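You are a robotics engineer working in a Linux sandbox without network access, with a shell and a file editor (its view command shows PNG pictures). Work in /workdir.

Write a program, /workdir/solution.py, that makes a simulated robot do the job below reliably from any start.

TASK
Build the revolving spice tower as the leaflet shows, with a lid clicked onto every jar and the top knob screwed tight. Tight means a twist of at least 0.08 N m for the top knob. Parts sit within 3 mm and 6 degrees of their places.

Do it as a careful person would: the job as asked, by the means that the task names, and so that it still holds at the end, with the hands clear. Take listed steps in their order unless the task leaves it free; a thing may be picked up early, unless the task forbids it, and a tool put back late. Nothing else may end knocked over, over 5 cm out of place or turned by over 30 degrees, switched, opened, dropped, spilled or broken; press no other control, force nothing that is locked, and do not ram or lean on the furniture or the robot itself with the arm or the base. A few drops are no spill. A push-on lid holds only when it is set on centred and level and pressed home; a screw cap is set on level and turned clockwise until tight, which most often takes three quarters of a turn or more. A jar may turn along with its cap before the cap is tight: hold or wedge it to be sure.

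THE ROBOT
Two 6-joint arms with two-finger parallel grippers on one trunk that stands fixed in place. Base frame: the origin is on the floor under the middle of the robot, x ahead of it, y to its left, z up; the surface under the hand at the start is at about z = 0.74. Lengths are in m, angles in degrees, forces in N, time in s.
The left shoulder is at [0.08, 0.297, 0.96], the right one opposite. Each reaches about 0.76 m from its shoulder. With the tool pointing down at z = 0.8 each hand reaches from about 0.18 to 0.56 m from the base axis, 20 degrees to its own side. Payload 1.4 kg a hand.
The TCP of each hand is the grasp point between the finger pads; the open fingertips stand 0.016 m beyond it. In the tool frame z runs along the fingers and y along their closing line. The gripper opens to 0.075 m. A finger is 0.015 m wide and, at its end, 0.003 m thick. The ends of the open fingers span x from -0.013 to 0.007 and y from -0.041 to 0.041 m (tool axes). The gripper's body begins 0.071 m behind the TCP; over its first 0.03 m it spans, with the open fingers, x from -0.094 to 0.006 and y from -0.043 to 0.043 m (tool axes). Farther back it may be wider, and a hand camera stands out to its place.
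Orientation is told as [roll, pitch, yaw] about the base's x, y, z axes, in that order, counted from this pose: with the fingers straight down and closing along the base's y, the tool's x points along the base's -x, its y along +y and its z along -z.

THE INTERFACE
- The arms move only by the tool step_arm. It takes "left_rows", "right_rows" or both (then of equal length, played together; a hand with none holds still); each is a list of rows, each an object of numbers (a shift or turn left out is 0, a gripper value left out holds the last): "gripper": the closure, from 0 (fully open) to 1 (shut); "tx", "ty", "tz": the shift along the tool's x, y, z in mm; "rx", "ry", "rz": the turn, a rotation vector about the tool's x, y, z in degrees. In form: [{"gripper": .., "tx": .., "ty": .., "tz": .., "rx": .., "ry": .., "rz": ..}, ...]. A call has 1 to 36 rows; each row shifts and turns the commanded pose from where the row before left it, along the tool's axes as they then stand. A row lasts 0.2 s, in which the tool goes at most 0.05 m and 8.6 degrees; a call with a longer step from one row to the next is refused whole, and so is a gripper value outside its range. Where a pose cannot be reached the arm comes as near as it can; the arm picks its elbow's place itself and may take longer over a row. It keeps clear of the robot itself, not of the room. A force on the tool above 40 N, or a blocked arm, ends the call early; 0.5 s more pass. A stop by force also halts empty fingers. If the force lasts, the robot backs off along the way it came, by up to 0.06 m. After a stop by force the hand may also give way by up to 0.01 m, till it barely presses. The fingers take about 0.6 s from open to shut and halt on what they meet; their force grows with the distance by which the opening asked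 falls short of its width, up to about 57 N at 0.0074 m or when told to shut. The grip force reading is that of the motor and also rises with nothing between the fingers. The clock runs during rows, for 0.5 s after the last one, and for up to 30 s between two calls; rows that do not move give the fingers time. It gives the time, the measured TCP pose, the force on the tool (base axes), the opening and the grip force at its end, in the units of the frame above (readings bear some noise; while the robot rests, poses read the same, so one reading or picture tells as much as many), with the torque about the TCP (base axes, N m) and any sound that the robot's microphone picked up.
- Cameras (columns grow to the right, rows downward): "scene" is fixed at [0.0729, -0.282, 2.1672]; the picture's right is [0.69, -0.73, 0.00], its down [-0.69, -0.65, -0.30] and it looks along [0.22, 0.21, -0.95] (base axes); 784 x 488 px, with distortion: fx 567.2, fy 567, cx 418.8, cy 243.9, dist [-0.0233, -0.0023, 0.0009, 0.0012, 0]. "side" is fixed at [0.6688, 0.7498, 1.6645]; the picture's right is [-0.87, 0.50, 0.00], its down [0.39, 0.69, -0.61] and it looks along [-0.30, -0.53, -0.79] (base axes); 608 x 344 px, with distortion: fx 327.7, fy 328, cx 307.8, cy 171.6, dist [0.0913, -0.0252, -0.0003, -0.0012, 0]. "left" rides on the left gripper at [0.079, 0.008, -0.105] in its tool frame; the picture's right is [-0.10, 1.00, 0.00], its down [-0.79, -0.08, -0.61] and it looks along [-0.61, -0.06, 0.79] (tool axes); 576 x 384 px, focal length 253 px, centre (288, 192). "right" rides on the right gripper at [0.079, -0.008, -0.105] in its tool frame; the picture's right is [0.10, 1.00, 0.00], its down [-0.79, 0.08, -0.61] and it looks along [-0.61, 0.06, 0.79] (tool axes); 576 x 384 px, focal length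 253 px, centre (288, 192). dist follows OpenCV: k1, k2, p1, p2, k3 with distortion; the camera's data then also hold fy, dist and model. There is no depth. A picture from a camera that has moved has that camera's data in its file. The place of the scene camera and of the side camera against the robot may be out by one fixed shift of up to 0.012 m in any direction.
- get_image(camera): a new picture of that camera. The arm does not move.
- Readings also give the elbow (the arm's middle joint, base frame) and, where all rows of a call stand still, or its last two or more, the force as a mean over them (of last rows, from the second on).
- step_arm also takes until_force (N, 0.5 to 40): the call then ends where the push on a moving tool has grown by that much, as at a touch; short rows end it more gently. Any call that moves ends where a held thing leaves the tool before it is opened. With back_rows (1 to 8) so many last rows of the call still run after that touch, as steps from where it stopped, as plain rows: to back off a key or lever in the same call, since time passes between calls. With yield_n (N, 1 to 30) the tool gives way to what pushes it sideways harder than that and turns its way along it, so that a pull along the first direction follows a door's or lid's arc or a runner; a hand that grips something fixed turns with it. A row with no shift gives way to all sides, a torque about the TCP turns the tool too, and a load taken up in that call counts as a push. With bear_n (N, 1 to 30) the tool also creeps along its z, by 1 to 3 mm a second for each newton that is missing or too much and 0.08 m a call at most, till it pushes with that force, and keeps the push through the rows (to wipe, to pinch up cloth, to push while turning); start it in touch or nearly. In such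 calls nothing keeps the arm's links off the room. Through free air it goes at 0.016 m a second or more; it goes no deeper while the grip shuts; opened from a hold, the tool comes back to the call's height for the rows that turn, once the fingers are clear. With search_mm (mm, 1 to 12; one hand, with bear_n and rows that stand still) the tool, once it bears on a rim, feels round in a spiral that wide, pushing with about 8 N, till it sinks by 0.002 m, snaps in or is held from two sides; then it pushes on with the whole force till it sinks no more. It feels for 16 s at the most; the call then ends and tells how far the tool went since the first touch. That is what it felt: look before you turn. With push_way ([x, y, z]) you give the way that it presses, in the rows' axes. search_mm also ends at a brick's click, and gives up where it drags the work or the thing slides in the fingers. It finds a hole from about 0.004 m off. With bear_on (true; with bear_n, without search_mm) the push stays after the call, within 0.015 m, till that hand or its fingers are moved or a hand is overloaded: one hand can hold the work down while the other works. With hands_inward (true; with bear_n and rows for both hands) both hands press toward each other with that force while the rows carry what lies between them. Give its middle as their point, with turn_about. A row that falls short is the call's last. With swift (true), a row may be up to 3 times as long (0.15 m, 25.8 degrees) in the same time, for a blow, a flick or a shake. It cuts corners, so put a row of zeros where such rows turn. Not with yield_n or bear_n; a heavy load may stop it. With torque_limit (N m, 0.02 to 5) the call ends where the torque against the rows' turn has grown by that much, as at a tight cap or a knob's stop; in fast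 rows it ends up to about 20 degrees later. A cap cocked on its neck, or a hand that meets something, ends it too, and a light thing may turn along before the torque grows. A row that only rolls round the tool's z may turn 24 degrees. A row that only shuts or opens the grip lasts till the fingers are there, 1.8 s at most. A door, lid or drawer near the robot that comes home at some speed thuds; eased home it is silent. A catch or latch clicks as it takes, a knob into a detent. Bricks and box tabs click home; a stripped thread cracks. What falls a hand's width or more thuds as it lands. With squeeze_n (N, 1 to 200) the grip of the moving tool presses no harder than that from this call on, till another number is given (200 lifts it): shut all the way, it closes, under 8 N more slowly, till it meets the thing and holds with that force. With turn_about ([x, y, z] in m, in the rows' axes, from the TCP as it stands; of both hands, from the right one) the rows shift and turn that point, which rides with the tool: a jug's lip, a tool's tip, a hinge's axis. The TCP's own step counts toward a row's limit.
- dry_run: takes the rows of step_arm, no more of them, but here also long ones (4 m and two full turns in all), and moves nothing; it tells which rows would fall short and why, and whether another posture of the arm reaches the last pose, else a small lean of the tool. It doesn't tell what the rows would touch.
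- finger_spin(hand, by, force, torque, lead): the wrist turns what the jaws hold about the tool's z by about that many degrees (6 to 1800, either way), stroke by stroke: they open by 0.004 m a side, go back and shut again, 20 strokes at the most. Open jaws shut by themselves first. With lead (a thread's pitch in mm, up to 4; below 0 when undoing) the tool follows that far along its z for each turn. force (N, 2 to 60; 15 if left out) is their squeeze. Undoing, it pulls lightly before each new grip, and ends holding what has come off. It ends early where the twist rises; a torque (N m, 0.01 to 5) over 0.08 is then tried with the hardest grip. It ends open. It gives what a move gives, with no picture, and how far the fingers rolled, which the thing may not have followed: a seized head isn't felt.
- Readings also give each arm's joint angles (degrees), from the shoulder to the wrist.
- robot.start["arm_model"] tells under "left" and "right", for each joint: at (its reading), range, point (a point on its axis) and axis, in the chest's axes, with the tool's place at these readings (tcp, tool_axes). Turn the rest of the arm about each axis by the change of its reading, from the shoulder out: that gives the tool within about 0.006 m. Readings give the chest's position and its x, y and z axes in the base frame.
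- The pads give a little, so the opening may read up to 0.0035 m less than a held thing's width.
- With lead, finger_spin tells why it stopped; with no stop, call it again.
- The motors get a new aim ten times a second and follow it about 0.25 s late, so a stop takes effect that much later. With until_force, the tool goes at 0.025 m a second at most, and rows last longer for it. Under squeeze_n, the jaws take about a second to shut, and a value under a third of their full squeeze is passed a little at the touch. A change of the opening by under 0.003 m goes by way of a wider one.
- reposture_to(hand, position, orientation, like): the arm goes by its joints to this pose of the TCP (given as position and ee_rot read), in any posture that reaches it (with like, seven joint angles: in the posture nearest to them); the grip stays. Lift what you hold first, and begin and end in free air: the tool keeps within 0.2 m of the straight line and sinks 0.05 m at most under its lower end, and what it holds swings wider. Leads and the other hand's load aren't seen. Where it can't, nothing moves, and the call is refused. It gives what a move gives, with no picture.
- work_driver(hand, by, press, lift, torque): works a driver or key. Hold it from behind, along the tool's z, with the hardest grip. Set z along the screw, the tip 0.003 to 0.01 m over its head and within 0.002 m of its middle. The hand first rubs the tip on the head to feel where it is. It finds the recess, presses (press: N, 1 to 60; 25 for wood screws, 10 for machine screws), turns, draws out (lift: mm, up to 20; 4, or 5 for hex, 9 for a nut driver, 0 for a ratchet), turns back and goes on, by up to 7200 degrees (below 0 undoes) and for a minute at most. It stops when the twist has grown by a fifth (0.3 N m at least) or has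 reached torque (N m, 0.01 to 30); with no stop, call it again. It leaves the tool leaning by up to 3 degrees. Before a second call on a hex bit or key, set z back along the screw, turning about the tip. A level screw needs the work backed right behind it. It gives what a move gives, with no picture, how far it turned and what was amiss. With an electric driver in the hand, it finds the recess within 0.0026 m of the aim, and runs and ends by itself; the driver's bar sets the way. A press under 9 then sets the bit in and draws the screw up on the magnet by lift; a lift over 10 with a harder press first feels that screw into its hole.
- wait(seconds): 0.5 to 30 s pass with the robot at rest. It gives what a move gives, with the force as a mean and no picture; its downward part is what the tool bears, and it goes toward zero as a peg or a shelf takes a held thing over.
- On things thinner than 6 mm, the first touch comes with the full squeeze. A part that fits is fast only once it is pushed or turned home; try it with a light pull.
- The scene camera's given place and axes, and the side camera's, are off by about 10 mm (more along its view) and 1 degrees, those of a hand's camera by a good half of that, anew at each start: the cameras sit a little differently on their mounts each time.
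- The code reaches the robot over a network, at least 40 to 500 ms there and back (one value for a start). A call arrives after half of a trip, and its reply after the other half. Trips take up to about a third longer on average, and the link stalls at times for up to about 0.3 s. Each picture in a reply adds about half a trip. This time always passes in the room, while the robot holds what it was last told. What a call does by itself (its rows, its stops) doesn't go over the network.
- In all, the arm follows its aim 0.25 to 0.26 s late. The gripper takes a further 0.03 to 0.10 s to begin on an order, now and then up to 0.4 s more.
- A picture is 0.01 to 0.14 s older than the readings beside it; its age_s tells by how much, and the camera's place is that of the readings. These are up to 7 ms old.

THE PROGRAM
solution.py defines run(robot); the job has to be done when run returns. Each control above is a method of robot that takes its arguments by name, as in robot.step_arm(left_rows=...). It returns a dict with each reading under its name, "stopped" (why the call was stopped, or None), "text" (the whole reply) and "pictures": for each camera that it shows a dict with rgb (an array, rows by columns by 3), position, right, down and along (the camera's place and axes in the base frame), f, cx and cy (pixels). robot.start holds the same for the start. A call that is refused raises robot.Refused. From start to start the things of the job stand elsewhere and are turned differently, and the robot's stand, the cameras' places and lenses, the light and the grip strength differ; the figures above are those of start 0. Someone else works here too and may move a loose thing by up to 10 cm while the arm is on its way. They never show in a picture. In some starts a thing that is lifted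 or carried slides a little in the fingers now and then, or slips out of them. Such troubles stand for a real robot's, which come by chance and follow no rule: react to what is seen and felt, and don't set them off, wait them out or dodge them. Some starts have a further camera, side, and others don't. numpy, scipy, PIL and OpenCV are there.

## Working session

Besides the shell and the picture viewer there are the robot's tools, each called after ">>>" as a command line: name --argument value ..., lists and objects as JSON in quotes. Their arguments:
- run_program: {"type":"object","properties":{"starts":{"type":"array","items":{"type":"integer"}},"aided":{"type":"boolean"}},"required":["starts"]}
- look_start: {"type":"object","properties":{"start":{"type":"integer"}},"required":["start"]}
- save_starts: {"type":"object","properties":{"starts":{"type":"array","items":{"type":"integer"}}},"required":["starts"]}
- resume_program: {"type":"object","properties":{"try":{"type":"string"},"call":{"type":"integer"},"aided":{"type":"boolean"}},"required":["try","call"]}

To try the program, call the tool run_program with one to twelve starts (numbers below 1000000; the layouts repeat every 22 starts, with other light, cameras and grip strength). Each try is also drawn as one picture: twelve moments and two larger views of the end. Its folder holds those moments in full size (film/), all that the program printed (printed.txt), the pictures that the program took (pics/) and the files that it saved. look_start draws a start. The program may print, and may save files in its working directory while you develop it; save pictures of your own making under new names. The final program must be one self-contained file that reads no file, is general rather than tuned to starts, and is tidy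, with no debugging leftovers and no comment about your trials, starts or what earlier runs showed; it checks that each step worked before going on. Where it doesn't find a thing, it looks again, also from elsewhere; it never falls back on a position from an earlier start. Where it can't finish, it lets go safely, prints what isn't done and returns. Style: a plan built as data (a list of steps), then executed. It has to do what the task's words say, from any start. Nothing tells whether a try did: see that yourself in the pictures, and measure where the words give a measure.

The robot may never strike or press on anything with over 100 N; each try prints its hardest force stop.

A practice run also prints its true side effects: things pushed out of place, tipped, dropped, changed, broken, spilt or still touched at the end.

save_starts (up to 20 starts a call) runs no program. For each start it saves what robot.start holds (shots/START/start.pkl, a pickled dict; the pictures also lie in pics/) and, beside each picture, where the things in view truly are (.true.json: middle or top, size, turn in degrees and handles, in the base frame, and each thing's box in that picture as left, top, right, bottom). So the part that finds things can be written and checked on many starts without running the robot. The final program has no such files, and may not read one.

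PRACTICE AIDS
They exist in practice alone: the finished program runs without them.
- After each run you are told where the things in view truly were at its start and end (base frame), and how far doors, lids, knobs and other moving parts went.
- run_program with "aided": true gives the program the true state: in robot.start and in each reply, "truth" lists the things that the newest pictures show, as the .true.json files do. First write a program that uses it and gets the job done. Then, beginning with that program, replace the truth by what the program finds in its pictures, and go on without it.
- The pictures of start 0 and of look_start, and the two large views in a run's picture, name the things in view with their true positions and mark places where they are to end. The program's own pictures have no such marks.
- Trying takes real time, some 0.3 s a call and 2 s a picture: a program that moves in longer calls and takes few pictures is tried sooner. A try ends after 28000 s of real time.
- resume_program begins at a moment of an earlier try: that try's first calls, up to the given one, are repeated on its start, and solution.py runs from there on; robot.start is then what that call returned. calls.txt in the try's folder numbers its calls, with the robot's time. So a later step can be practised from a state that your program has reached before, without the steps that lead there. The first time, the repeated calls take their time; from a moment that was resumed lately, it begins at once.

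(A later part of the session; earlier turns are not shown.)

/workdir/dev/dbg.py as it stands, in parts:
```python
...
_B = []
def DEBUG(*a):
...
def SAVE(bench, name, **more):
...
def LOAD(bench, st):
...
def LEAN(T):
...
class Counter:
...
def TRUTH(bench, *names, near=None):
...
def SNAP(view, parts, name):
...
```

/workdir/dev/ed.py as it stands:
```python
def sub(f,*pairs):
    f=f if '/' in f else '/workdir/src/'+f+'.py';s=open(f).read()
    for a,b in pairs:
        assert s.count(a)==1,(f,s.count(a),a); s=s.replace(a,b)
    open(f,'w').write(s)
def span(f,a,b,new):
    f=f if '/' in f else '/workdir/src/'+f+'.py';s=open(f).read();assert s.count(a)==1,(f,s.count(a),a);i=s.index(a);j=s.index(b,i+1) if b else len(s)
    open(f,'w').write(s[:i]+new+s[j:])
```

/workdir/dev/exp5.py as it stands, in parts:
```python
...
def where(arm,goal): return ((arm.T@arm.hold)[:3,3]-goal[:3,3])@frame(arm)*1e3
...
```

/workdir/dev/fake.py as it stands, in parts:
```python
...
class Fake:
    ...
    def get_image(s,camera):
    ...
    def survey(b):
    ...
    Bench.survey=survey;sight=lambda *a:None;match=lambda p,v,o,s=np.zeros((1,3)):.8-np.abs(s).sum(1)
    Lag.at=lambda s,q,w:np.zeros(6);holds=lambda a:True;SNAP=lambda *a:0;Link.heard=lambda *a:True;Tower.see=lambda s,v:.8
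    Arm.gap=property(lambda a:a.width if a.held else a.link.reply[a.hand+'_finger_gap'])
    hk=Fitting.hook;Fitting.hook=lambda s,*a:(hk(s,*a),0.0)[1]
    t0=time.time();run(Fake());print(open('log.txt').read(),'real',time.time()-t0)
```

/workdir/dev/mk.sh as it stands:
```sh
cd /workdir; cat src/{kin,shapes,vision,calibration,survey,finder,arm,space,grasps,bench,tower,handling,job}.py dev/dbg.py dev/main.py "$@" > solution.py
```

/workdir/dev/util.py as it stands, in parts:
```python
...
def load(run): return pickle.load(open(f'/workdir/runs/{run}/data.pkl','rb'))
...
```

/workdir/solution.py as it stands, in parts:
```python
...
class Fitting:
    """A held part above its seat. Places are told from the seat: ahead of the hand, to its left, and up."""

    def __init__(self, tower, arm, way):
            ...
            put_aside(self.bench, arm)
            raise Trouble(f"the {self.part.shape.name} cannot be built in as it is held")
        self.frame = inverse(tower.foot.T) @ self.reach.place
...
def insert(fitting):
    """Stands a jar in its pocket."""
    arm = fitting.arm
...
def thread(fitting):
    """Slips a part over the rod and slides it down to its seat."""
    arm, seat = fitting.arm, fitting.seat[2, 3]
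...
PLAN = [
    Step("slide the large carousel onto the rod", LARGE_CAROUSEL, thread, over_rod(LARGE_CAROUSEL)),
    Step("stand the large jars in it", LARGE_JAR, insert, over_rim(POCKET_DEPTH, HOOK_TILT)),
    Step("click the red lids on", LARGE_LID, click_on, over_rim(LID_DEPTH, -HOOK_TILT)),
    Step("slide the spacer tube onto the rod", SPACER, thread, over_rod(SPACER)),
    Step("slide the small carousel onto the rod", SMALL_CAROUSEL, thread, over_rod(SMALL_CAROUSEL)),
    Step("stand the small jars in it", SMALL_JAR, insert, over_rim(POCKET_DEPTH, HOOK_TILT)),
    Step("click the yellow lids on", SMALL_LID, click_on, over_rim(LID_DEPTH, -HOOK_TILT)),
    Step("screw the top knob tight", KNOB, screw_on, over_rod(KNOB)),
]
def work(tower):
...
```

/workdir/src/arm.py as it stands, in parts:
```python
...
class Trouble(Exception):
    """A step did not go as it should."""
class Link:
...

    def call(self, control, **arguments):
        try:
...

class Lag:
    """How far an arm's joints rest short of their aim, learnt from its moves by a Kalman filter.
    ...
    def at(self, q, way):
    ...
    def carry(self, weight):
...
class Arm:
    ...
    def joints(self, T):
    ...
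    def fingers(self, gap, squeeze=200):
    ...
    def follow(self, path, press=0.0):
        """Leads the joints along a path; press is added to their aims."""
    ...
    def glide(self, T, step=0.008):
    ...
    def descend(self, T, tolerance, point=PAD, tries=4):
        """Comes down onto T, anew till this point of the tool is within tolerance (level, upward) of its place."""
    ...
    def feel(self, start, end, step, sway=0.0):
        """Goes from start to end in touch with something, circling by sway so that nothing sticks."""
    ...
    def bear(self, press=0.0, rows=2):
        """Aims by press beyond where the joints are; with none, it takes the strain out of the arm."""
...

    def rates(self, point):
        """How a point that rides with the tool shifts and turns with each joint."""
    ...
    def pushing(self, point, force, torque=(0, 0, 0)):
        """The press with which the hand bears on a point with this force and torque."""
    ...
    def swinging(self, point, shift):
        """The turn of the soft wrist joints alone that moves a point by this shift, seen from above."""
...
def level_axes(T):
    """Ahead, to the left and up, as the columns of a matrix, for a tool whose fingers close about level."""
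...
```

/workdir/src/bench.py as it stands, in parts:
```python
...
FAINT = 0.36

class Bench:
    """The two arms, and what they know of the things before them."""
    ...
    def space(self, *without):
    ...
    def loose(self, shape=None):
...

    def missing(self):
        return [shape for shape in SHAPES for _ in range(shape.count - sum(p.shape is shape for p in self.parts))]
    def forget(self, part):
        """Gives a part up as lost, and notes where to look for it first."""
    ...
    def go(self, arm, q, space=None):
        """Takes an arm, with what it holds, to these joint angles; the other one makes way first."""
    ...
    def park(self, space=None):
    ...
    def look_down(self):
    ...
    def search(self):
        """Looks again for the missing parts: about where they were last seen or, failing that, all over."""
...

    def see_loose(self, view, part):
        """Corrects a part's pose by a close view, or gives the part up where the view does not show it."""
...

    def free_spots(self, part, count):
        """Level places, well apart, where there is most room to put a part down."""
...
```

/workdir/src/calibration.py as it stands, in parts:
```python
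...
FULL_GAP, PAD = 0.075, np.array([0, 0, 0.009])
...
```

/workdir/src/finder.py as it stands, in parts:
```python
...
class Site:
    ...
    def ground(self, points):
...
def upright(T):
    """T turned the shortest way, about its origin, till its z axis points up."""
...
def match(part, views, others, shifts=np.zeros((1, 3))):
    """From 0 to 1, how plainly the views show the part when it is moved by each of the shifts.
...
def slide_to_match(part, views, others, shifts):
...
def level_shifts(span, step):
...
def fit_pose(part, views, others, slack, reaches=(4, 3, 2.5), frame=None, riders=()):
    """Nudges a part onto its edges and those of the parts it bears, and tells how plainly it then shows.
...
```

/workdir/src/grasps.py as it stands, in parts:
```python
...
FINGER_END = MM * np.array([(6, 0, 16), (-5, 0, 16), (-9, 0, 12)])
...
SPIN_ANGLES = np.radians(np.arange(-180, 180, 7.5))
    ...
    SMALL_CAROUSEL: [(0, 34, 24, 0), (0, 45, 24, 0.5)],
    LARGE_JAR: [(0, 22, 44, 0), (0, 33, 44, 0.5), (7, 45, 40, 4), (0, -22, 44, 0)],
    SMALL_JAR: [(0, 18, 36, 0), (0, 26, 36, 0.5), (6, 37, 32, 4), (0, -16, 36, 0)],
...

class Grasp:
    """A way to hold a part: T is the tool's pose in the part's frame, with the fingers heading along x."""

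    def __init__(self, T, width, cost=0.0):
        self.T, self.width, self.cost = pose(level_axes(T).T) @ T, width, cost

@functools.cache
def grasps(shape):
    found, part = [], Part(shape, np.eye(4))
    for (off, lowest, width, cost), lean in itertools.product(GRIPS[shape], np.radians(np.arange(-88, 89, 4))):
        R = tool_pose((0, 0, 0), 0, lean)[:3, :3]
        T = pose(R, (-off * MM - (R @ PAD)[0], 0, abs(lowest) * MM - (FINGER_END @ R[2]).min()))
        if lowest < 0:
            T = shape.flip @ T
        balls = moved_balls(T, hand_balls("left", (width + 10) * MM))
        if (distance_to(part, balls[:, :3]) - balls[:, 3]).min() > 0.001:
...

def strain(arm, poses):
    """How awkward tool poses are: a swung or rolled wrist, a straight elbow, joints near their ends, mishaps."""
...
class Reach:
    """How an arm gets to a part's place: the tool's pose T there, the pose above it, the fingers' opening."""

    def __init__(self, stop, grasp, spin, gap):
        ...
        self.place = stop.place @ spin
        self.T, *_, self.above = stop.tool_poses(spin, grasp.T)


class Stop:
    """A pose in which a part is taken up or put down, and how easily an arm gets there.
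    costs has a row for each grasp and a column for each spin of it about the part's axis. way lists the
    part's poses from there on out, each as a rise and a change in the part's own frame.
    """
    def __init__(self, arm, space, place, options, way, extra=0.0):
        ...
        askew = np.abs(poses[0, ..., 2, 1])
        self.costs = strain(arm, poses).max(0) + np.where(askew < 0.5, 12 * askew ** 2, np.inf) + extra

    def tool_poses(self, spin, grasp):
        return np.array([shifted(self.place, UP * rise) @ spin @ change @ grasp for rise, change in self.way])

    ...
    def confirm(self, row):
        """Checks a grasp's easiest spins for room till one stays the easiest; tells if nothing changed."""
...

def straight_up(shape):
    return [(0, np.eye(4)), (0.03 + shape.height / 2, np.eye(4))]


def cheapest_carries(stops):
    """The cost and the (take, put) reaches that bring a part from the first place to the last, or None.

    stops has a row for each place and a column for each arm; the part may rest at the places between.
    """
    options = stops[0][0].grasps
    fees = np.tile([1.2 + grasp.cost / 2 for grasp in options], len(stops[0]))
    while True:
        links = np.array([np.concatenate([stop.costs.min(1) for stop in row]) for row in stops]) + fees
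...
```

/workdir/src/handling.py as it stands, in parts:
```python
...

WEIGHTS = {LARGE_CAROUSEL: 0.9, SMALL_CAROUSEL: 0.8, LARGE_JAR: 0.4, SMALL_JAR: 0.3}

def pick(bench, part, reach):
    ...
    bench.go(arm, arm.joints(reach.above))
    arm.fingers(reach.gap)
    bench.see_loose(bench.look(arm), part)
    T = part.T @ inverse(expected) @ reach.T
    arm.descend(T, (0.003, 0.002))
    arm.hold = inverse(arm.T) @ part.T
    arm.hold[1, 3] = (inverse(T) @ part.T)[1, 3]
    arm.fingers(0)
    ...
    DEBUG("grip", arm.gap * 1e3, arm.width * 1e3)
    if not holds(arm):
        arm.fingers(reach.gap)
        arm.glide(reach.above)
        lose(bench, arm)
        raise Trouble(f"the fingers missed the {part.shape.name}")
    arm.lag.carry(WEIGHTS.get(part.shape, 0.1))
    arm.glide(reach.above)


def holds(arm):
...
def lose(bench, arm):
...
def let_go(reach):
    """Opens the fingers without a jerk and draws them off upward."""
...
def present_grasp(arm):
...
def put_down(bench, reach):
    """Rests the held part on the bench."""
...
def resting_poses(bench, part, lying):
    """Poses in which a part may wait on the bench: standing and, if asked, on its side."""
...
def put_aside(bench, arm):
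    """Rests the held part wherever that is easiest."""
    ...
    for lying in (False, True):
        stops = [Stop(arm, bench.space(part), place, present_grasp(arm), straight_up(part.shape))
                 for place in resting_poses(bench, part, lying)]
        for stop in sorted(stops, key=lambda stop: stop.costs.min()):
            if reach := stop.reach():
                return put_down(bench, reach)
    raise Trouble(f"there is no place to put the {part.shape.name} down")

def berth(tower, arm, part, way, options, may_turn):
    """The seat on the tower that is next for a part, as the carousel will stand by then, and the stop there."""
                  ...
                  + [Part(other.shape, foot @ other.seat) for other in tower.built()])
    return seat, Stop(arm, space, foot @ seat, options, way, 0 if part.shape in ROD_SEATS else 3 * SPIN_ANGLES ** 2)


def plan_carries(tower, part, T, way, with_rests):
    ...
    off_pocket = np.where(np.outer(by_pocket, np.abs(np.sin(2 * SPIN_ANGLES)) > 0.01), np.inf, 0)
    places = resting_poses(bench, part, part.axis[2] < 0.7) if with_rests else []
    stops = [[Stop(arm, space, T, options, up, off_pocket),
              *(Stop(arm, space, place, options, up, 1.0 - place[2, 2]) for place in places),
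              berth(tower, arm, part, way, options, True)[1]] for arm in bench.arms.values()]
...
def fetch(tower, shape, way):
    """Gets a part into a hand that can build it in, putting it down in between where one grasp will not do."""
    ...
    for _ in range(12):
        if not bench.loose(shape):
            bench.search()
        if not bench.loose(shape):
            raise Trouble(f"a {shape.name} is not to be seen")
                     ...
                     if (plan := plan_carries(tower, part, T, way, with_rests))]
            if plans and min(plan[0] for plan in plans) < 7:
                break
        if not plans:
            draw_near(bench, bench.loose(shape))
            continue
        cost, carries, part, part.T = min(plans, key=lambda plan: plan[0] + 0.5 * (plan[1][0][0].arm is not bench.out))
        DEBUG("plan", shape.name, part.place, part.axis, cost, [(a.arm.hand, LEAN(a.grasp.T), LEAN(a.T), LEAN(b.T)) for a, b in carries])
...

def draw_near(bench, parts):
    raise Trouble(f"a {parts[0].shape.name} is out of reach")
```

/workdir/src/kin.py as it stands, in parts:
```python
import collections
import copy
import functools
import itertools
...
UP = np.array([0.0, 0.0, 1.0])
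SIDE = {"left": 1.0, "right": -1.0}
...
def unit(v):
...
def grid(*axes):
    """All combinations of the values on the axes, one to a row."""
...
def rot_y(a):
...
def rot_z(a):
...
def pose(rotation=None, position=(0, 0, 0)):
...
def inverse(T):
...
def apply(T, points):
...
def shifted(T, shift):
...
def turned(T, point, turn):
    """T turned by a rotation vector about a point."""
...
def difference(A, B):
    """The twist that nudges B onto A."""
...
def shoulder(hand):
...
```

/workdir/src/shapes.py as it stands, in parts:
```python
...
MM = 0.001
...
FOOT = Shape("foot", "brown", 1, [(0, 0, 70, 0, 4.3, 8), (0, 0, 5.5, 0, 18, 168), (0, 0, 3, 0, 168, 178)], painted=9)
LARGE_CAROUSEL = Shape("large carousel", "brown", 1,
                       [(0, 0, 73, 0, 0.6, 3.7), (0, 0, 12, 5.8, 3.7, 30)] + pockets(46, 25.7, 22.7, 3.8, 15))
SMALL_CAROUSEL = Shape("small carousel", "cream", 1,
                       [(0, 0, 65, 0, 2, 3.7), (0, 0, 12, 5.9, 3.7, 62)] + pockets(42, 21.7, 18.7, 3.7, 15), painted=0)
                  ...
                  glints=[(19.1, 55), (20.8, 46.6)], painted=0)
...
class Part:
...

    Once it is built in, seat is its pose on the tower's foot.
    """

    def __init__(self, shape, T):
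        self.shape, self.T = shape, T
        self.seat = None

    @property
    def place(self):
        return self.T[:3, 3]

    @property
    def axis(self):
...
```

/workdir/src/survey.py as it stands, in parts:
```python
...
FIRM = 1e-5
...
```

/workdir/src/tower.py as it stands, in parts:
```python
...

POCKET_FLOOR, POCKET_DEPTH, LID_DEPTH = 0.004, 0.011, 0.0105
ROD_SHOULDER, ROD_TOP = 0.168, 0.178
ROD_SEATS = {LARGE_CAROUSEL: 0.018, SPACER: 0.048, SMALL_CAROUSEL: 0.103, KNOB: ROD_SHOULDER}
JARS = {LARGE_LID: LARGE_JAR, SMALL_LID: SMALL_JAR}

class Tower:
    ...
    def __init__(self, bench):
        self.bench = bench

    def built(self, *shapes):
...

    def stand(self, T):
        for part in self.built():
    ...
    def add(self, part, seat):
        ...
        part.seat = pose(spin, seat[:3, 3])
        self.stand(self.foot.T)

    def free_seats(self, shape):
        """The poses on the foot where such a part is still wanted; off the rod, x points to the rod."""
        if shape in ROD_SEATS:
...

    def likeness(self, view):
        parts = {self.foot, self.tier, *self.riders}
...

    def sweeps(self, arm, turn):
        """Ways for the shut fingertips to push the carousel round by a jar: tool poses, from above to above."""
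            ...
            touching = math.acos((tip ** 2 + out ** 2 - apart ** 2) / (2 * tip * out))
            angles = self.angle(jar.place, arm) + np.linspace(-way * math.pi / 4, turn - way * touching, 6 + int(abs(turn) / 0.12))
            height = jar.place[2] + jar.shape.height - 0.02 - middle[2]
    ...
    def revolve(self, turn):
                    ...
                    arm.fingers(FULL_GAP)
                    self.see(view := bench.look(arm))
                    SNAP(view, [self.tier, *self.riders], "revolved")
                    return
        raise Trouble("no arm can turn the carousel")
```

View /workdir/dev/v.png

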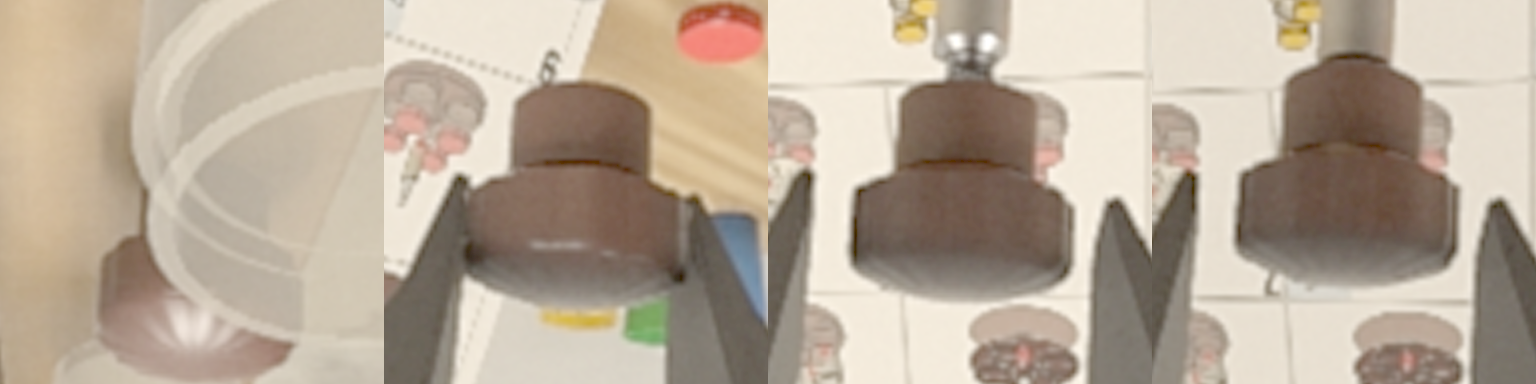

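```bash
cd /workdir && cat > /tmp/e.py <<'E'
import sys;sys.path.insert(0,'/workdir/dev')
from ed import *
# ---- shapes / arm
sub('shapes',("    Once it is built in, seat is its pose on the tower's foot.\n","    Once it is built in, seat is its pose on the tower's foot; fast tells that it has clicked on or is tight.\n"),
("        self.seat = None\n","        self.seat, self.fast = None, False\n"))
span('arm','    def call(self, control','class Lag','''    def ask(self, control, **arguments):
        try:
            reply = getattr(self.robot, control)(**arguments)
        except self.robot.Refused as refusal:
            raise Trouble(f"the robot refused a move: {refusal}") from None
        if reply.get("heard"):
            self.sounds.append(str(reply["heard"]))
        return reply

    def call(self, control, **arguments):
        self.reply = self.ask(control, **arguments)
        return self.reply

    def picture(self, camera):
        return self.ask("get_image", camera=camera)["pictures"][camera]

    @property
    def clicked(self):
        return any(word in sound for word in ("snap", "click") for sound in self.sounds)


''')
sub('arm',("    def rates(self, point):",'''    def press(self, point, forces):
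        """Bears down on a point, ever harder, till something clicks."""
        way = unit(-UP + 0.25 * self.T[:3, 2] * (1, 1, 0))
        for force in forces:
            if self.link.clicked or np.linalg.norm(apply(self.T, PAD) - point) > 0.02:
                break
            self.bear(self.pushing(point, way * force), 3)
            DEBUG("press", force, (apply(self.T, PAD) - point) @ level_axes(self.T) * 1e3, self.link.sounds)
        self.bear()

    def rates(self, point):'''))
# ---- grasps
span('grasps','    LARGE_JAR: [(0, 22','}\n\n\nclass Grasp','''    LARGE_JAR: [(0, 22, 44, 0), (0, 33, 44, 0.5), (0, 39, 44, 2), (0, 47.5, 40, 3), (0, -22, 44, 0)],
    SMALL_JAR: [(0, 18, 36, 0), (0, 26, 36, 0.5), (0, 31, 36, 2), (0, 38.5, 32, 3), (0, -16, 36, 0)],
    LARGE_LID: [(0, 2.2, 46, 0), (0, -2.2, 46, 0)],
    SMALL_LID: [(0, 2.2, 38, 0), (0, -2.2, 38, 0)],
    SPACER: [(0, 20, 22, 0), (0, 30, 22, 0), (0, 36, 22, 0.3), (0, 42, 22, 1.5), (2, 20, 22, 2)],
    KNOB: [(0, 11, 32, 0), (0, 16, 32, 1), (0, -2.2, 32, 0)],
''')
sub('grasps',("def strain(arm, poses):",'''@functools.cache
def touches():
    """The ways to set the shut fingertips on a point, as grasps of nothing."""
    corners = np.vstack([FINGER_END + (0, side, 0) for side in (-0.003, 0.003)])
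    turns = [rot_y(math.pi - lean) @ rot_z(roll) for lean, roll in np.radians(grid(range(0, 73, 4), range(-60, 61, 20)))]
    return [Grasp(pose(R, -R @ corners[corners @ R[2] < (corners @ R[2]).min() + 0.0003].mean(0)), 0.0) for R in turns]


def strain(arm, poses):'''),
('''the tool's pose T there, the pose above it, the fingers' opening."""''','''the tool's poses, from T there to the one above, and the opening."""'''),
("        self.T, *_, self.above = stop.tool_poses(spin, grasp.T)\n","        self.poses = stop.tool_poses(spin, grasp.T)\n        self.T, self.above = self.poses[0], self.poses[-1]\n"),
("each as a rise and a change in the part's own frame","each as a shift and a change in the part's own frame"),
("""        self.costs = strain(arm, poses).max(0) + np.where(askew < 0.5, 12 * askew ** 2, np.inf) + extra
""","""        self.costs = strain(arm, poses).max(0) + 12 * askew ** 2 + extra
        self.costs[(askew > 0.5) & (options[0].width > 0)] = np.inf
"""),
("shifted(self.place, UP * rise) @ spin @ change @ grasp for rise, change in self.way","shifted(self.place, shift) @ spin @ change @ grasp for shift, change in self.way"),
("""def straight_up(shape):
    return [(0, np.eye(4)), (0.03 + shape.height / 2, np.eye(4))]
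""",'''def straight_up(shape):
    return [(0, np.eye(4)), (UP * (0.03 + shape.height / 2), np.eye(4))]


def easiest(stops):
    """The reach that costs least at any of these stops, or None."""
    while stops:
        stop = min(stops, key=lambda stop: stop.costs.min())
        if stop.confirm(row := stop.costs.min(1).argmin()):
            return stop.reach(row)
    return None
'''))
# ---- bench
span('bench','    def see_loose(self','    def free_spots','''    def see_loose(self, arm, part):
        """Corrects a part's place by a close view, or gives the part up where the view does not show it."""
        view, expected = self.look(arm), part.T
        axes = sight_axes(arm, part.middle - view.eye, 0.15)
        line = np.arange(-7, 8) * MM
        slide_to_match(part, [view], self.parts, grid(line, line, [0]) @ axes.T)
        if len(part.shape.pockets) or abs(part.axis[2]) < 0.7:
            fit_pose(part, [view], self.parts, (0.001, 0.001, FIRM, FIRM, FIRM, 0.05))
        score = fit_pose(part, [view], self.parts, (0.002, 0.002, FIRM, FIRM, FIRM, FIRM), frame=pose(axes, part.place))
        DEBUG("hover", part.shape.name, score, (difference(part.T, expected)[:3] @ level_axes(arm.T) * 1e3).round(1))
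        if score < 0.55: SNAP(view, [part], "hover")
        if score < FAINT:
            part.T = expected
            self.forget(part)
            raise Trouble(f"the {part.shape.name} is no longer where it was")

    def see_held(self, arm):
        """Measures how the held part sits in the fingers; it may have slid or swung between them.

        A swing, or a slide along the line of sight, has to show plainly to be believed.
        """
        view, part = self.look(arm), arm.held
        axes, pads, others = sight_axes(arm, part.middle - view.eye), apply(arm.T, PAD), self.space(part).parts
        slides, guesses = grid(np.arange(-14, 15), [0], np.arange(-12, 13, 3)) * MM, []
        for swing in np.radians(np.arange(-60, 61, 3)):
            T = turned(part.T, pads, axes[:, 1] * swing)
            scores = match(Part(part.shape, T), [view], others, slides @ axes.T) - np.abs(slides) @ (8, 0, 25)
            guesses.append((scores.max() - 0.04 * bool(swing) - 0.12 * abs(swing), 0.02 if swing else 0.0015,
                            shifted(T, axes @ slides[scores.argmax()])))
        before = part.T
        _, play, part.T = max(guesses, key=lambda guess: guess[0])
        score = fit_pose(part, [view], others, (0.001, 0.0005, 0.0001, 0.003, play, 0.003), frame=pose(axes, pads))
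        DEBUG("held", score, (d := difference(part.T, before).reshape(2, 3) @ level_axes(arm.T) * [[1e3], [57.3]]).ravel().round(1)[[0, 2, 4]])
        if np.abs(d).max() > 3 or score < .4: SNAP(view, [part], "slid")
        arm.hold = inverse(arm.T) @ part.T
        return view

''')
sub('bench',("class Bench:",'''def sight_axes(arm, ray, steepness=1.0):
    """Axes of which x and y cross a line of sight, y as the fingers close; a small steepness lays x flatter."""
    closing = arm.T[:3, 1]
    depth = unit(np.cross(np.cross(closing, ray) * (1, 1, steepness), closing))
    return np.c_[np.cross(closing, depth), closing, depth]


class Bench:'''),
("    def missing(self):",'''    @property
    def holder(self):
        return next((arm for arm in self.arms.values() if arm.held), None)

    def missing(self):'''))
# ---- tower
sub('tower',("0.004, 0.011, 0.0105","0.004, 0.011, 0.0075"),("        self.bench = bench\n","        self.bench, self.confirmed = bench, False\n"),
("        self.stand(self.foot.T)\n\n    def free_seats","        self.stand(self.foot.T)\n        self.confirmed = False\n\n    def free_seats"),
("turn - way * touching, 6","turn + way * (SWEEP_LOSS - touching), 6"),("JARS = {LARGE_LID","SWEEP_LOSS = math.radians(12)\nJARS = {LARGE_LID"),
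("self.see(view := bench.look(arm))","self.see(view := bench.look(arm), swing=32)"))
span('tower','    def likeness(self','    def sweeps','''    def likeness(self, view, parts, shifts=np.zeros((1, 3))):
        weights = [math.sqrt(len(open_edges(view, part, self.bench.parts)[0])) + 1e-6 for part in parts]
        return np.average([match(part, [view], self.bench.parts, shifts) for part in parts], 0, weights)

    def see(self, view, span=0.009, swing=12):
        """Corrects the tower's place and turn by a view, if that shows it plainly, and tells whether it does.

        It is sought within span metres and swing degrees; the bare rod tells only how far aside it stands.
        """
        foot, before, others = self.foot, self.foot.T, self.bench.parts
        borne = [part for part in (self.tier, *self.riders) if part is not foot]
        broad = sum((np.hypot(*(apply(part.seat, open_edges(view, part, others)[0])[:, :2].T)) > 0.02).sum()
                    for part in (foot, *borne)) > 60
        turning = broad and bool(borne)
        axes = rot_z(math.atan2(*(foot.place - view.eye)[1::-1]))
        shifts = np.unique(level_shifts(span, max(0.0015, span / 40)) * (broad, 1, 1), axis=0) @ axes.T
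        level = pose(upright(foot.T)[:3, :3], (*self.tier.place[:2], self.bench.site.ground(foot.place)))
        guesses = []
        for turn in np.radians(np.arange(-swing, swing + 1, 4) if turning else [0]):
            self.stand(level @ pose(rot_z(turn)))
            scores = self.likeness(view, [foot, *borne], shifts) - 0.03 * np.linalg.norm(shifts, axis=1) / span
            guesses.append((scores.max() - 0.05 * abs(turn), shifted(foot.T, shifts[scores.argmax()])))
        self.stand(max(guesses, key=lambda guess: guess[0])[1])
        slack = (0.003, 0.003, 0.001, 0.003, 0.003, 0.1 if turning else FIRM) if broad else (FIRM, 0.003, 0.001, FIRM, FIRM, FIRM)
        fit_pose(foot, [view], others, slack, (5, 4, 3, 2.5), pose(axes, self.tier.place), borne)
        self.stand(foot.T)
        score = self.likeness(view, [foot, *borne])[0]
        DEBUG("tower" if broad else "rod", score, (difference(foot.T, before).reshape(2, 3) @ axes * [[1e3], [57.3]]).ravel().round(1)[[0, 1, 2, 5]])
        if score < .45: SNAP(view, [foot, *borne], "tower")
        if score < FAINT:
            self.stand(before)
        return score >= FAINT

    def find(self):
        """Looks for the tower from overhead, with the arms out of the way."""
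        self.bench.park()
        view = self.bench.look_down()
        self.see(view, 0.12, 0)
        self.see(view, swing=44)
        self.confirmed = True

''')
sub('tower',('                    SNAP(view, [self.tier, *self.riders], "revolved")\n',''),("view := bench.look(arm), swing","bench.look(arm), swing"))
# ---- handling
sub('handling',("    arm.fingers(reach.gap)\n    bench.see_loose(bench.look(arm), part)","    arm.fingers(reach.gap)\n    bench.see_loose(arm, part)"),
("    bench.see_loose(bench.look(arm), part)","    bench.see_loose(arm, part)"),
("    if not holds(arm):\n        arm.fingers(reach.gap)\n","    if not holds(arm):\n        SNAP(bench.look(arm), [part], 'missed')\n        arm.mishaps.append(T)\n        arm.fingers(reach.gap)\n"),
("    arm.lag.carry(WEIGHTS.get(part.shape, 0.1))\n    arm.glide(reach.above)\n","    arm.lag.carry(WEIGHTS.get(part.shape, 0.1))\n    arm.glide(reach.above)\n    bench.see_held(arm)\n"),
("    arm.descend(T, (0.003, 0.002))\n","    arm.descend(T, (0.003, 0.002))\n    if LEAN(T) > 56: SNAP(bench.look(arm), [part], 'far')\n"),
("LARGE_CAROUSEL: 0.9, SMALL_CAROUSEL: 0.8","LARGE_CAROUSEL: 0.7, SMALL_CAROUSEL: 0.6"),
("""        stops = [Stop(arm, bench.space(part), place, present_grasp(arm), straight_up(part.shape))
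                 for place in resting_poses(bench, part, lying)]
        for stop in sorted(stops, key=lambda stop: stop.costs.min()):
            if reach := stop.reach():
                return put_down(bench, reach)
""","""        if reach := easiest([Stop(arm, bench.space(part), place, present_grasp(arm), straight_up(part.shape))
                             for place in resting_poses(bench, part, lying)]):
            return put_down(bench, reach)
"""),
("""    return seat, Stop(arm, space, foot @ seat, options, way, 0 if part.shape in ROD_SEATS else 3 * SPIN_ANGLES ** 2)
""","""    extra = 0 if part.shape in ROD_SEATS else 3 * SPIN_ANGLES ** 2 + 1.0 * bool(turn * may_turn)
    return seat, Stop(arm, space, foot @ seat, options, way, extra)
"""),
("""    places = resting_poses(bench, part, part.axis[2] < 0.7) if with_rests else []
    stops = [[Stop(arm, space, T, options, up, off_pocket),
""","""    overhang = np.array([[apply(grasp.T, PAD)[2] - part.shape.height / 2] for grasp in options]) * math.hypot(*T[:2, 2])
    places = resting_poses(bench, part, part.axis[2] < 0.7) if with_rests else []
    stops = [[Stop(arm, space, T, options, up, off_pocket + (overhang / 0.012) ** 2),
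"""),("min(plan[0] for plan in plans) < 7","min(plan[0] for plan in plans) < 7.5"))
span('handling','def draw_near',None,'''def touch(bench, part, point, stroke=np.zeros(3)):
    """Sets the shut fingertips on a point of a part's top, from where they are free to make a stroke."""
    way = [(shift, np.eye(4)) for shift in (0, stroke, stroke + UP * 0.03, UP * 0.03)]
    reach = easiest([Stop(arm, bench.space(part), pose(None, point), touches(), way, 0.6 * (arm is not bench.out))
                     for arm in bench.arms.values()])
    if reach is None:
        raise Trouble(f"the {part.shape.name} is out of reach")
    DEBUG("touch", part.shape.name, reach.arm.hand, np.degrees(reach.arm.joints(reach.T)).round())
    bench.go(reach.arm, reach.arm.joints(reach.above))
    reach.arm.fingers(0)
    reach.arm.descend(shifted(reach.T, UP * 0.002), (0.003, 0.003))
    return reach


def draw_near(bench, part):
    """Drags a lid that lies too far off by its top, and then looks where it has got to."""
    inward = unit(min((shoulder(hand) - part.place for hand in SIDE), key=np.linalg.norm) * (1, 1, 0))
    point = part.place + part.axis * part.shape.height + inward * part.shape.radius / 3
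    reach = touch(bench, part, point, inward * 0.04)
    arm = reach.arm
    press = arm.pushing(point, -UP * 3)
    bench.forget(part)
    arm.bear(press, 3)
    SNAP(bench.look(arm), [part], "drag")
    arm.follow(arm.line(reach.T, reach.poses[1], 0.003), press)
    SNAP(bench.look(arm), [part], "drag")
    arm.bear()
    arm.glide(reach.poses[2])
''')
sub('handling',("""            draw_near(bench, bench.loose(shape))
            continue
""","""            draw_near(bench, bench.loose(shape)[0])
            continue
"""),("        if not bench.loose(shape):\n            bench.search()\n","        if bench.traces or not bench.loose(shape):\n            bench.search()\n"))
E
python /tmp/e.py && cat > src/job.py <<'E'

# ---------------------------------------------------------------- fitting parts together

HOOK_TILT, HOOK_AHEAD = math.radians(12), 0.006
TIGHT = 0.08


class Fitting:
    """A held part above its seat. Places are told from the seat: ahead of the hand, to its left, and up."""

    def __init__(self, tower, arm, way):
        self.tower, self.bench, self.arm, self.part = tower, tower.bench, arm, arm.held
        self.seat, stop = berth(tower, arm, self.part, way, present_grasp(arm), False)
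        self.reach, self.clear = stop.reach(), way[-1][0][2]
        if self.reach is None:
            put_aside(self.bench, arm)
            raise Trouble(f"the {self.part.shape.name} cannot be built in as it is held")
        self.frame = inverse(tower.foot.T) @ self.reach.place
        self.bench.go(arm, arm.joints(self.reach.above))
        self.bench.link.sounds.clear()
        self.look()

    def look(self):
        view = self.bench.see_held(self.arm)
        if np.linalg.norm(difference(present_grasp(self.arm)[0].T, self.reach.grasp.T) * (1, 1, 1, 0.06, 0.06, 0.06)) > 0.006:
            raise Trouble(f"the {self.part.shape.name} has slid in the fingers")
        if not self.tower.see(view) and not self.tower.confirmed:
            self.tower.find()
            raise Trouble("the tower did not show where it was")
        SNAP(view, [self.tower.foot, *self.tower.riders, self.part], "above " + self.part.shape.name)

    def tool(self, ahead=0.0, up=0.0, tilt=0.0, spin=0.0):
        change = pose(rot_z(spin) @ rot_y(-tilt), (ahead, 0, up))
        return self.tower.foot.T @ self.frame @ change @ present_grasp(self.arm)[0].T

    @property
    def axes(self):
        return (self.tower.foot.T @ self.frame)[:3, :3]

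    @property
    def point(self):
        return apply(self.arm.T, self.arm.hold[:3, 3])

    @property
    def place(self):
        return apply(inverse(self.tower.foot.T @ self.frame), self.point)

    def withdraw(self):
        self.arm.bear()
        self.arm.feel(self.arm.T, shifted(self.arm.T, UP * (self.clear - self.place[2])), 0.005)

    def attempts(self, *offsets):
        """How far ahead to aim at each attempt; between two of them the part is lifted and looked at."""
        for count, offset in enumerate(offsets):
            if count:
                self.withdraw()
                self.look()
            yield offset * MM
        raise Trouble(f"the {self.part.shape.name} does not go into its place")

    def hook(self, offset, depth, tilt):
        """Dips the tilted part's low edge behind the rim, draws it back till it catches and so centres, and
        rights it. Tells whether it has then sunk below the rim.
        """
        arm, ahead = self.arm, HOOK_AHEAD + offset
        arm.glide(self.tool(ahead, depth + 0.022, tilt))
        slope = arm.rates(self.point)[2] @ arm.swinging(self.point, self.axes[:, 0])
        arm.descend(self.tool(ahead, depth + 0.001 + slope * HOOK_AHEAD, tilt), (0.004, 0.0025), arm.hold[:3, 3])
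        log = [round(slope, 2), ((self.place - UP * depth) * 1e3).round(1)]
        for _ in range(2):
            arm.bear(arm.swinging(self.point, self.axes @ ((offset - 0.008, 0, 0) - self.place)), 5)
            log.append(((self.place - UP * depth) * 1e3).round(1))
            if self.place[0] < offset + 0.001:
                break
        if abs(self.place[0] - offset + 0.001) < 0.0045:
            righted = self.tool(self.place[0] / 2, depth - 0.006)
            arm.follow(arm.line(arm.T, righted, 0.002), arm.swinging(self.point, -0.005 * self.axes[:, 0]))
        DEBUG("hook", *log, "->", ((self.place - UP * depth) * 1e3).round(1))
        return self.bench.link.clicked or self.place[2] < depth - 0.0025 and np.linalg.norm(self.place[:2]) < 0.0045

    def finish(self):
        """Lets go, and looks that the part has stayed in its place."""
        part, others = self.part, self.bench.space(self.part).parts
        let_go(self.reach)
        self.tower.add(part, self.seat)
        view = self.bench.look(self.arm)
        part.fast = part.shape in JARS and self.bench.link.clicked
        self.tower.see(view)
        probe = Part(part.shape, part.T)
        score = fit_pose(probe, [view], others, (0.001, 0.001, 0.005, 0.1, 0.1, FIRM), (6, 4, 3, 2.5))
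        DEBUG("placed", part.shape.name, score, (difference(probe.T, part.T) * [1e3, 1e3, 1e3, 57.3, 57.3, 57.3]).round(1)[2:5])
        SNAP(view, [probe], "placed " + part.shape.name)


def insert(fitting):
    """Stands a jar in its pocket."""
    arm = fitting.arm
    for offset in fitting.attempts(0, 0, -2, 2, 0):
        if fitting.hook(offset, POCKET_DEPTH, HOOK_TILT):
            arm.feel(arm.T, shifted(arm.T, -UP * (fitting.place[2] + 0.001)), 0.0012, 0.0007)
            DEBUG("down", (fitting.place * 1e3).round(1))
            if fitting.place[2] < 0.005:
                return


def set_on(fitting):
    """Sets a lid on its jar and presses it down."""
    for offset in fitting.attempts(0, 0, -2, 2, 0):
        if fitting.hook(offset, LID_DEPTH, -HOOK_TILT):
            fitting.arm.press(fitting.point, (5, 10))
            return


def press_home(tower, lid):
    """Presses with the fingertips on the middle of a lid that has not clicked yet."""
    point, link = lid.place + UP * lid.shape.height, tower.bench.link
    reach = touch(tower.bench, lid, point)
    reach.arm.press(point, (4, 10, 15, 20))
    lid.fast = link.clicked
    reach.arm.glide(reach.above)
    if not lid.fast:
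        raise Trouble(f"the {lid.shape.name} has not clicked")


def thread(fitting):
    """Slips a part over the rod and slides it down to its seat."""
    arm, seat = fitting.arm, fitting.seat[2, 3]
    top, step = ROD_TOP - seat, ROD_SHOULDER - seat
    for offset in fitting.attempts(0, -3, 3, -6, 6):
        arm.descend(fitting.tool(offset, top + 0.004), (0.002, 0.003), arm.hold[:3, 3])
        arm.feel(fitting.tool(offset, top + 0.004), fitting.tool(offset, step + 0.002), 0.003)
        log = [((fitting.place - UP * step) * 1e3).round(1)]
        for sway in (0.001, 0.0013, 0.0016, 0.002):
            ahead, left, up = fitting.place
            if not step - 0.009 < up < top - 0.002 or math.hypot(ahead - offset, left) > 0.0045:
                break
            arm.feel(fitting.tool(offset, up), fitting.tool(offset, up - 0.01), 0.0008, sway)
            log.append(((fitting.place - UP * step) * 1e3).round(1))
        DEBUG("stud", *log)
        ahead, left, up = fitting.place
        if up < step - 0.006 and math.hypot(ahead - offset, left) < 0.0045:
            break
    arm.fingers(0, 5)
    with contextlib.suppress(Trouble):
        for _ in range(10):
            arm.feel(fitting.tool(ahead / 2, up), fitting.tool(ahead / 2, max(up - 0.04, -0.002)), 0.004, 0.0008)
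            if (up := fitting.place[2]) < 0.003:
                break
    DEBUG("slid", _, (fitting.place * 1e3).round(1))


def start_thread(fitting):
    """Sets the knob on the stud, feels that the stud holds it from both sides, and gives it a first turn."""
    arm, top = fitting.arm, ROD_TOP - ROD_SHOULDER
    for offset in fitting.attempts(-1, -3, 1, -5, 3, -7, 5):
        arm.descend(fitting.tool(offset, top + 0.003), (0.0015, 0.003), arm.hold[:3, 3])
        for sink, sway in ((0.005, 0.001), (0.004, 0.0015), (0.004, 0.002)):
            up = fitting.place[2]
            arm.feel(fitting.tool(offset, up), fitting.tool(offset, up - sink), 0.0004, sway)
        sides = []
        for way in (1, -1):
            arm.bear(arm.swinging(fitting.point, way * 0.008 * fitting.axes[:, 1]), 4)
            sides.append(fitting.place[1])
        arm.bear()
        DEBUG("knob", offset * 1e3, (fitting.place * 1e3).round(1), np.ptp(sides) * 1e3)
        if np.ptp(sides) < 0.003 and (up := fitting.place[2]) < top - 0.001:
            break
    turn = arm.line(fitting.tool(fitting.place[0], up), fitting.tool(fitting.place[0], up, spin=-FIRST_TURN), 0.005)
    arm.follow(turn, arm.pushing(fitting.point, -UP * 2))


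def tighten(tower, knob):
    bench, link = tower.bench, tower.bench.link
    stops = [Stop(arm, bench.space(knob, tower.foot), knob.T, [grasp for grasp in grasps(KNOB) if grasp.cost < 1],
                  [(0, pose(rot_z(spin))) for spin in np.radians(np.linspace(half, -half, 5))] + [(UP * 0.04, pose(rot_z(-math.radians(half))))],
                  -half / 15 + 0.6 * (arm is not bench.out)) for arm in bench.arms.values() for half in (30, 45, 60)]
    reach = easiest(stops)
    arm = reach.arm
    sweep = np.linalg.norm(difference(reach.poses[0], reach.poses[-2])[3:])
    DEBUG("tighten", arm.hand, LEAN(reach.T), math.degrees(sweep))
    bench.go(arm, arm.joints(reach.above)); arm.fingers(reach.gap); tower.see(bench.look(arm))
    def path(a, c, up, step=4):
        T = shifted(reach.T, knob.place - reach.place[:3, 3] + UP * up)
        return [arm.joints(turned(T, knob.place, -UP * x)) for x in np.linspace(a, c, 2 + int(abs(c - a) * 57.3 / step))]
    mz = lambda: link.reply[arm.hand + "_moment"][2]
    up, total, extra = .0062 - FIRST_TURN / 6283, 0, 0
    arm.glide(arm.calibration.tool(path(sweep, sweep, up)[0]))
    for k in range(45):
        up = max(.0062 - total / 6283, 0)
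        arm.follow(path(sweep, 0, up, 7)); arm.fingers(0, 4 + 2 * extra); log = []
        cuts = np.linspace(0, sweep, 5 if total > 4.6 * 6.28 else 2)
        for a, c in zip(cuts, cuts[1:]):
            arm.follow(path(a, c, up), arm.pushing(knob.middle, -UP * 1.5)); log.append(mz())
        total += sweep; g = arm.gap
        arm.bear(); arm.fingers(reach.gap)
        DEBUG("turn", round(total / 6.283, 2), log, g * 1e3)
        if k % 4 == 0 or total > 5.3 * 6.28:
            v = bench.look(arm); T0 = tower.foot.T; tower.see(v, .02, 44); probe = Part(KNOB, shifted(knob.T, UP * up))
            sc = slide_to_match(probe, [v], [], np.outer(np.arange(-5, 8, .25) * MM, UP)); DEBUG("height", sc, (probe.place - knob.place)[2] * 1e3)
            if total > 5.3 * 6.28: TRUTH(bench, "foot")
            if abs(difference(tower.foot.T, T0)[5]) > .2: break
        extra += total > 6.5 * 6.283
        if extra > 5: break
    for squeeze, gap, down in ((10, reach.gap, 0), (10, 0, 0), (20, 0, 0), (20, 0, 6), (10, reach.gap, 0)):
        arm.fingers(reach.gap); arm.glide(arm.calibration.tool(path(sweep / 2, 0, 0)[0])); arm.fingers(gap, squeeze); log = []
        for a in range(3):
            arm.follow(path(sweep / 2 + a * .06, sweep / 2 + a * .06 + .06, 0, 1), arm.pushing(knob.middle, -UP * down)); log.append(mz())
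        arm.bear(); DEBUG("test", squeeze, gap, down, log); TRUTH(bench, "foot")
    arm.glide(shifted(arm.T, UP * .04)); knob.fast = True


FIRST_TURN = math.radians(25)


def over_rod(shape):
    return [(0, np.eye(4)), (UP * (ROD_TOP + 0.022 - ROD_SEATS[shape]), np.eye(4))]


def over_rim(depth, tilt):
    return [(0, np.eye(4)), (UP * depth, pose(rot_y(-tilt), (HOOK_AHEAD, 0, 0))), (UP * (depth + 0.035), pose(rot_y(-tilt)))]


# ---------------------------------------------------------------- the job

# A step builds in every part of one shape: fit brings a held part along its way to its seat, fasten makes it fast.
Step = collections.namedtuple("Step", "text shape way fit fasten", defaults=[None])

PLAN = [
    Step("slide the large carousel onto the rod", LARGE_CAROUSEL, over_rod(LARGE_CAROUSEL), thread),
    Step("stand the large jars in it", LARGE_JAR, over_rim(POCKET_DEPTH, HOOK_TILT), insert),
    Step("click the red lids on", LARGE_LID, over_rim(LID_DEPTH, -HOOK_TILT), set_on, press_home),
    Step("slide the spacer tube onto the rod", SPACER, over_rod(SPACER), thread),
    Step("slide the small carousel onto the rod", SMALL_CAROUSEL, over_rod(SMALL_CAROUSEL), thread),
    Step("stand the small jars in it", SMALL_JAR, over_rim(POCKET_DEPTH, HOOK_TILT), insert),
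    Step("click the yellow lids on", SMALL_LID, over_rim(LID_DEPTH, -HOOK_TILT), set_on, press_home),
    Step("screw the top knob tight", KNOB, [(0, pose(rot_z(-FIRST_TURN))), *over_rod(KNOB)], start_thread, tighten),
]
PATIENCE = 3


def done(tower, step):
    return sum(part.fast or not step.fasten for part in tower.built(step.shape)) == step.shape.count


def advance(tower, step):
    """Builds in one more part of a step, or makes one fast."""
    bench = tower.bench
    if not bench.parts:
        return bench.survey()
    if not tower.built(FOOT):
        return tower.found()
    SAVE(bench, "p%02d" % len(tower.built()) + "_" * os.path.exists("p%02d.pkl" % len(tower.built())))
    for part in tower.built(step.shape):
        if step.fasten and not part.fast:
            return step.fasten(tower, part)
    fitting = Fitting(tower, bench.holder or fetch(tower, step.shape, step.way), step.way)
    try:
        step.fit(fitting)
    except Trouble:
        if not bench.link.clicked:
            fitting.withdraw()
            raise
    return fitting.finish()


def recover(bench, afresh):
    """Gives up a part that has left the fingers and, to begin afresh, puts down one that has not."""
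    arm = bench.holder
    if arm and not holds(arm):
        arm.held.T = arm.T @ arm.hold
        lose(bench, arm)
    elif arm and afresh:
        put_aside(bench, arm)


def execute(tower, step):
    """Works at a step till it is done, or till too many attempts in a row have failed."""
    failures = 0
    while not done(tower, step):
        try:
            recover(tower.bench, failures % 3 == 2)
            advance(tower, step)
            failures = 0
        except Trouble as trouble:
            DEBUG("TROUBLE", trouble, [f.name for f in traceback.extract_tb(trouble.__traceback__)][2:])
            if (failures := failures + 1) > PATIENCE:
                raise


def stand_down(bench):
    """Puts down whatever is held and takes the hands clear of the work."""
    for _ in range(3):
        with contextlib.suppress(Trouble):
            recover(bench, True)
            bench.park()
            return


def run(robot):
    bench = Bench(robot)
    tower = Tower(bench)
    RESUME(bench)
    try:
        for step in PLAN:
            execute(tower, step)
    except Trouble as trouble:
        print(f"Stopped, since {trouble}.")
    finally:
        stand_down(bench)
    left = [step.text for step in PLAN if not done(tower, step)]
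    print("Not done: " + "; ".join(left) + "." if left else "The spice tower is built.")
E
python - <<'E'
import sys;sys.path.insert(0,'/workdir/dev')
from ed import *
sub('kin',("import copy\n","import contextlib\nimport copy\n"))
sub('tower',("    def stand(self, T):",'''    def found(self):
        """Takes the foot, where it stands, for the tower's first part."""
        if self.bench.missing():
            self.bench.search()
        if not self.bench.loose(FOOT):
            raise Trouble("the foot is not to be seen")
        self.bench.loose(FOOT)[0].seat = np.eye(4)

    def stand(self, T):'''))
E
cat > dev/main.py <<'E'

def RESUME(b):
    import glob
    _B.append(b);t=b.link.reply['t']
    if t>1:
        for f in sorted(glob.glob('/workdir/runs/*/p*.pkl'),reverse=True):
            st=pickle.load(open(f,'rb'))
            if 'q' in st and abs(st['t']-t)<40 and np.abs(np.array(st['q'])-[a.q for a in b.arms.values()]).max()<.004: break
        else: raise ValueError('no state')
        LOAD(b,st);b.link.robot.n=st['n'];DEBUG('resumed',f,st['t'])
_run=run
def run(robot):
    if robot.start['t']>1: robot.start.setdefault('pictures',{}).update({h:robot.get_image(camera=h)['pictures'][h] for h in SIDE})
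    try: _run(Counter(robot));DEBUG('END')
    except BaseException: DEBUG(traceback.format_exc())
E
python - <<'E'
import sys;sys.path.insert(0,'/workdir/dev')
from ed import *
sub('/workdir/dev/fake.py',("Link.heard=lambda *a:True;Tower.see=lambda s,v:.8","Link.clicked=True;Tower.see=lambda s,*a,**k:True"),
("    hk=Fitting.hook;Fitting.hook=lambda s,*a:(hk(s,*a),0.0)[1]\n","    np.ptp=lambda a:0\n"))
E
bash dev/mk.sh && python dev/fake.py 017_start22 p09 | grep -vE "descend|held|hover|saved" | cut -c1-150 | awk 'NR<14||/Troub|TROUB|Error|File|tighten|END|real|plan/' | awk '!s[$2 $3 $4 $5 $6 $7]++'
```

```text
The spice tower is built.
0 touch red lid left [ 26.  53.  58.  50.  77. -29.]
10 touch red lid left [ 24.  17. 128. -10.  89.   4.]
21 touch red lid left [ 31.  22. 120.  -8.  89.   4.]
30 plan red lid [0.27 0.43 0.74] [-0.  0.  1.] 4.78 [('left', 40, 40, 39)]
30 revolve left 109.967 0.49
57 grip 46.0 46.0
69 hook 0.28 [ 6.  -0.1  2.7] [-8.   0.1 -1. ] -> [-8.   0.1 -1. ]
75 placed red lid 0.8 [0. 0. 0.]
75 plan spacer tube [0.25 0.08 0.75] [ 1.   -0.    0.02] 4.765 [('left', 64, -25, 63)]
83 grip 22.0 22.0
103 stud [-0.  0.  2.] [-0.   0.1 -8. ] [ -0.   -0.1 -18.1]
119 plan small carousel [ 0.52 -0.09  0.75] [-0. -0.  1.] 2.796 [('left', 44, 44, 43)]
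156 plan small jar [ 0.33 -0.09  0.75] [-0.  0.  1.] 2.597 [('left', 12, 12, 11)]
183 plan small jar [ 0.41 -0.1   0.75] [-0.  0.  1.] 2.822 [('right', 32, 32, 32)]
217 plan small jar [ 0.49 -0.19  0.75] [-0.  0.  1.] 3.752 [('right', 32, 32, 32)]
259 plan small jar [ 0.71 -0.17  0.74] [-0. -0.  1.] 4.009 [('right', 52, 52, 52)]
303 plan yellow lid [ 0.35 -0.02  0.75] [ 0. -0.  1.] 2.866 [('right', 52, 52, 52)]
327 plan yellow lid [ 0.41 -0.17  0.75] [-0.  0.  1.] 3.8 [('left', 36, 36, 35)]
380 plan yellow lid [ 0.36 -0.26  0.75] [-0.  0.  1.] 3.9 [('left', 48, 48, 47)]
421 plan yellow lid [ 0.28 -0.27  0.74] [-0. -0.  1.] 6.174 [('right', 0, 0, 0), ('left', 32, 32, 31)]
449 plan yellow lid [ 0.34 -0.11  0.75] [-0.  0.  1.] 3.754 [('left', 32, 32, 31)]
499 plan top knob [0.34 0.18 0.75] [0. 0. 1.] 2.676 [('left', 24, 24, 23)]
535 tighten left 36 120.0
1033 END
 real 25.229188680648804
```

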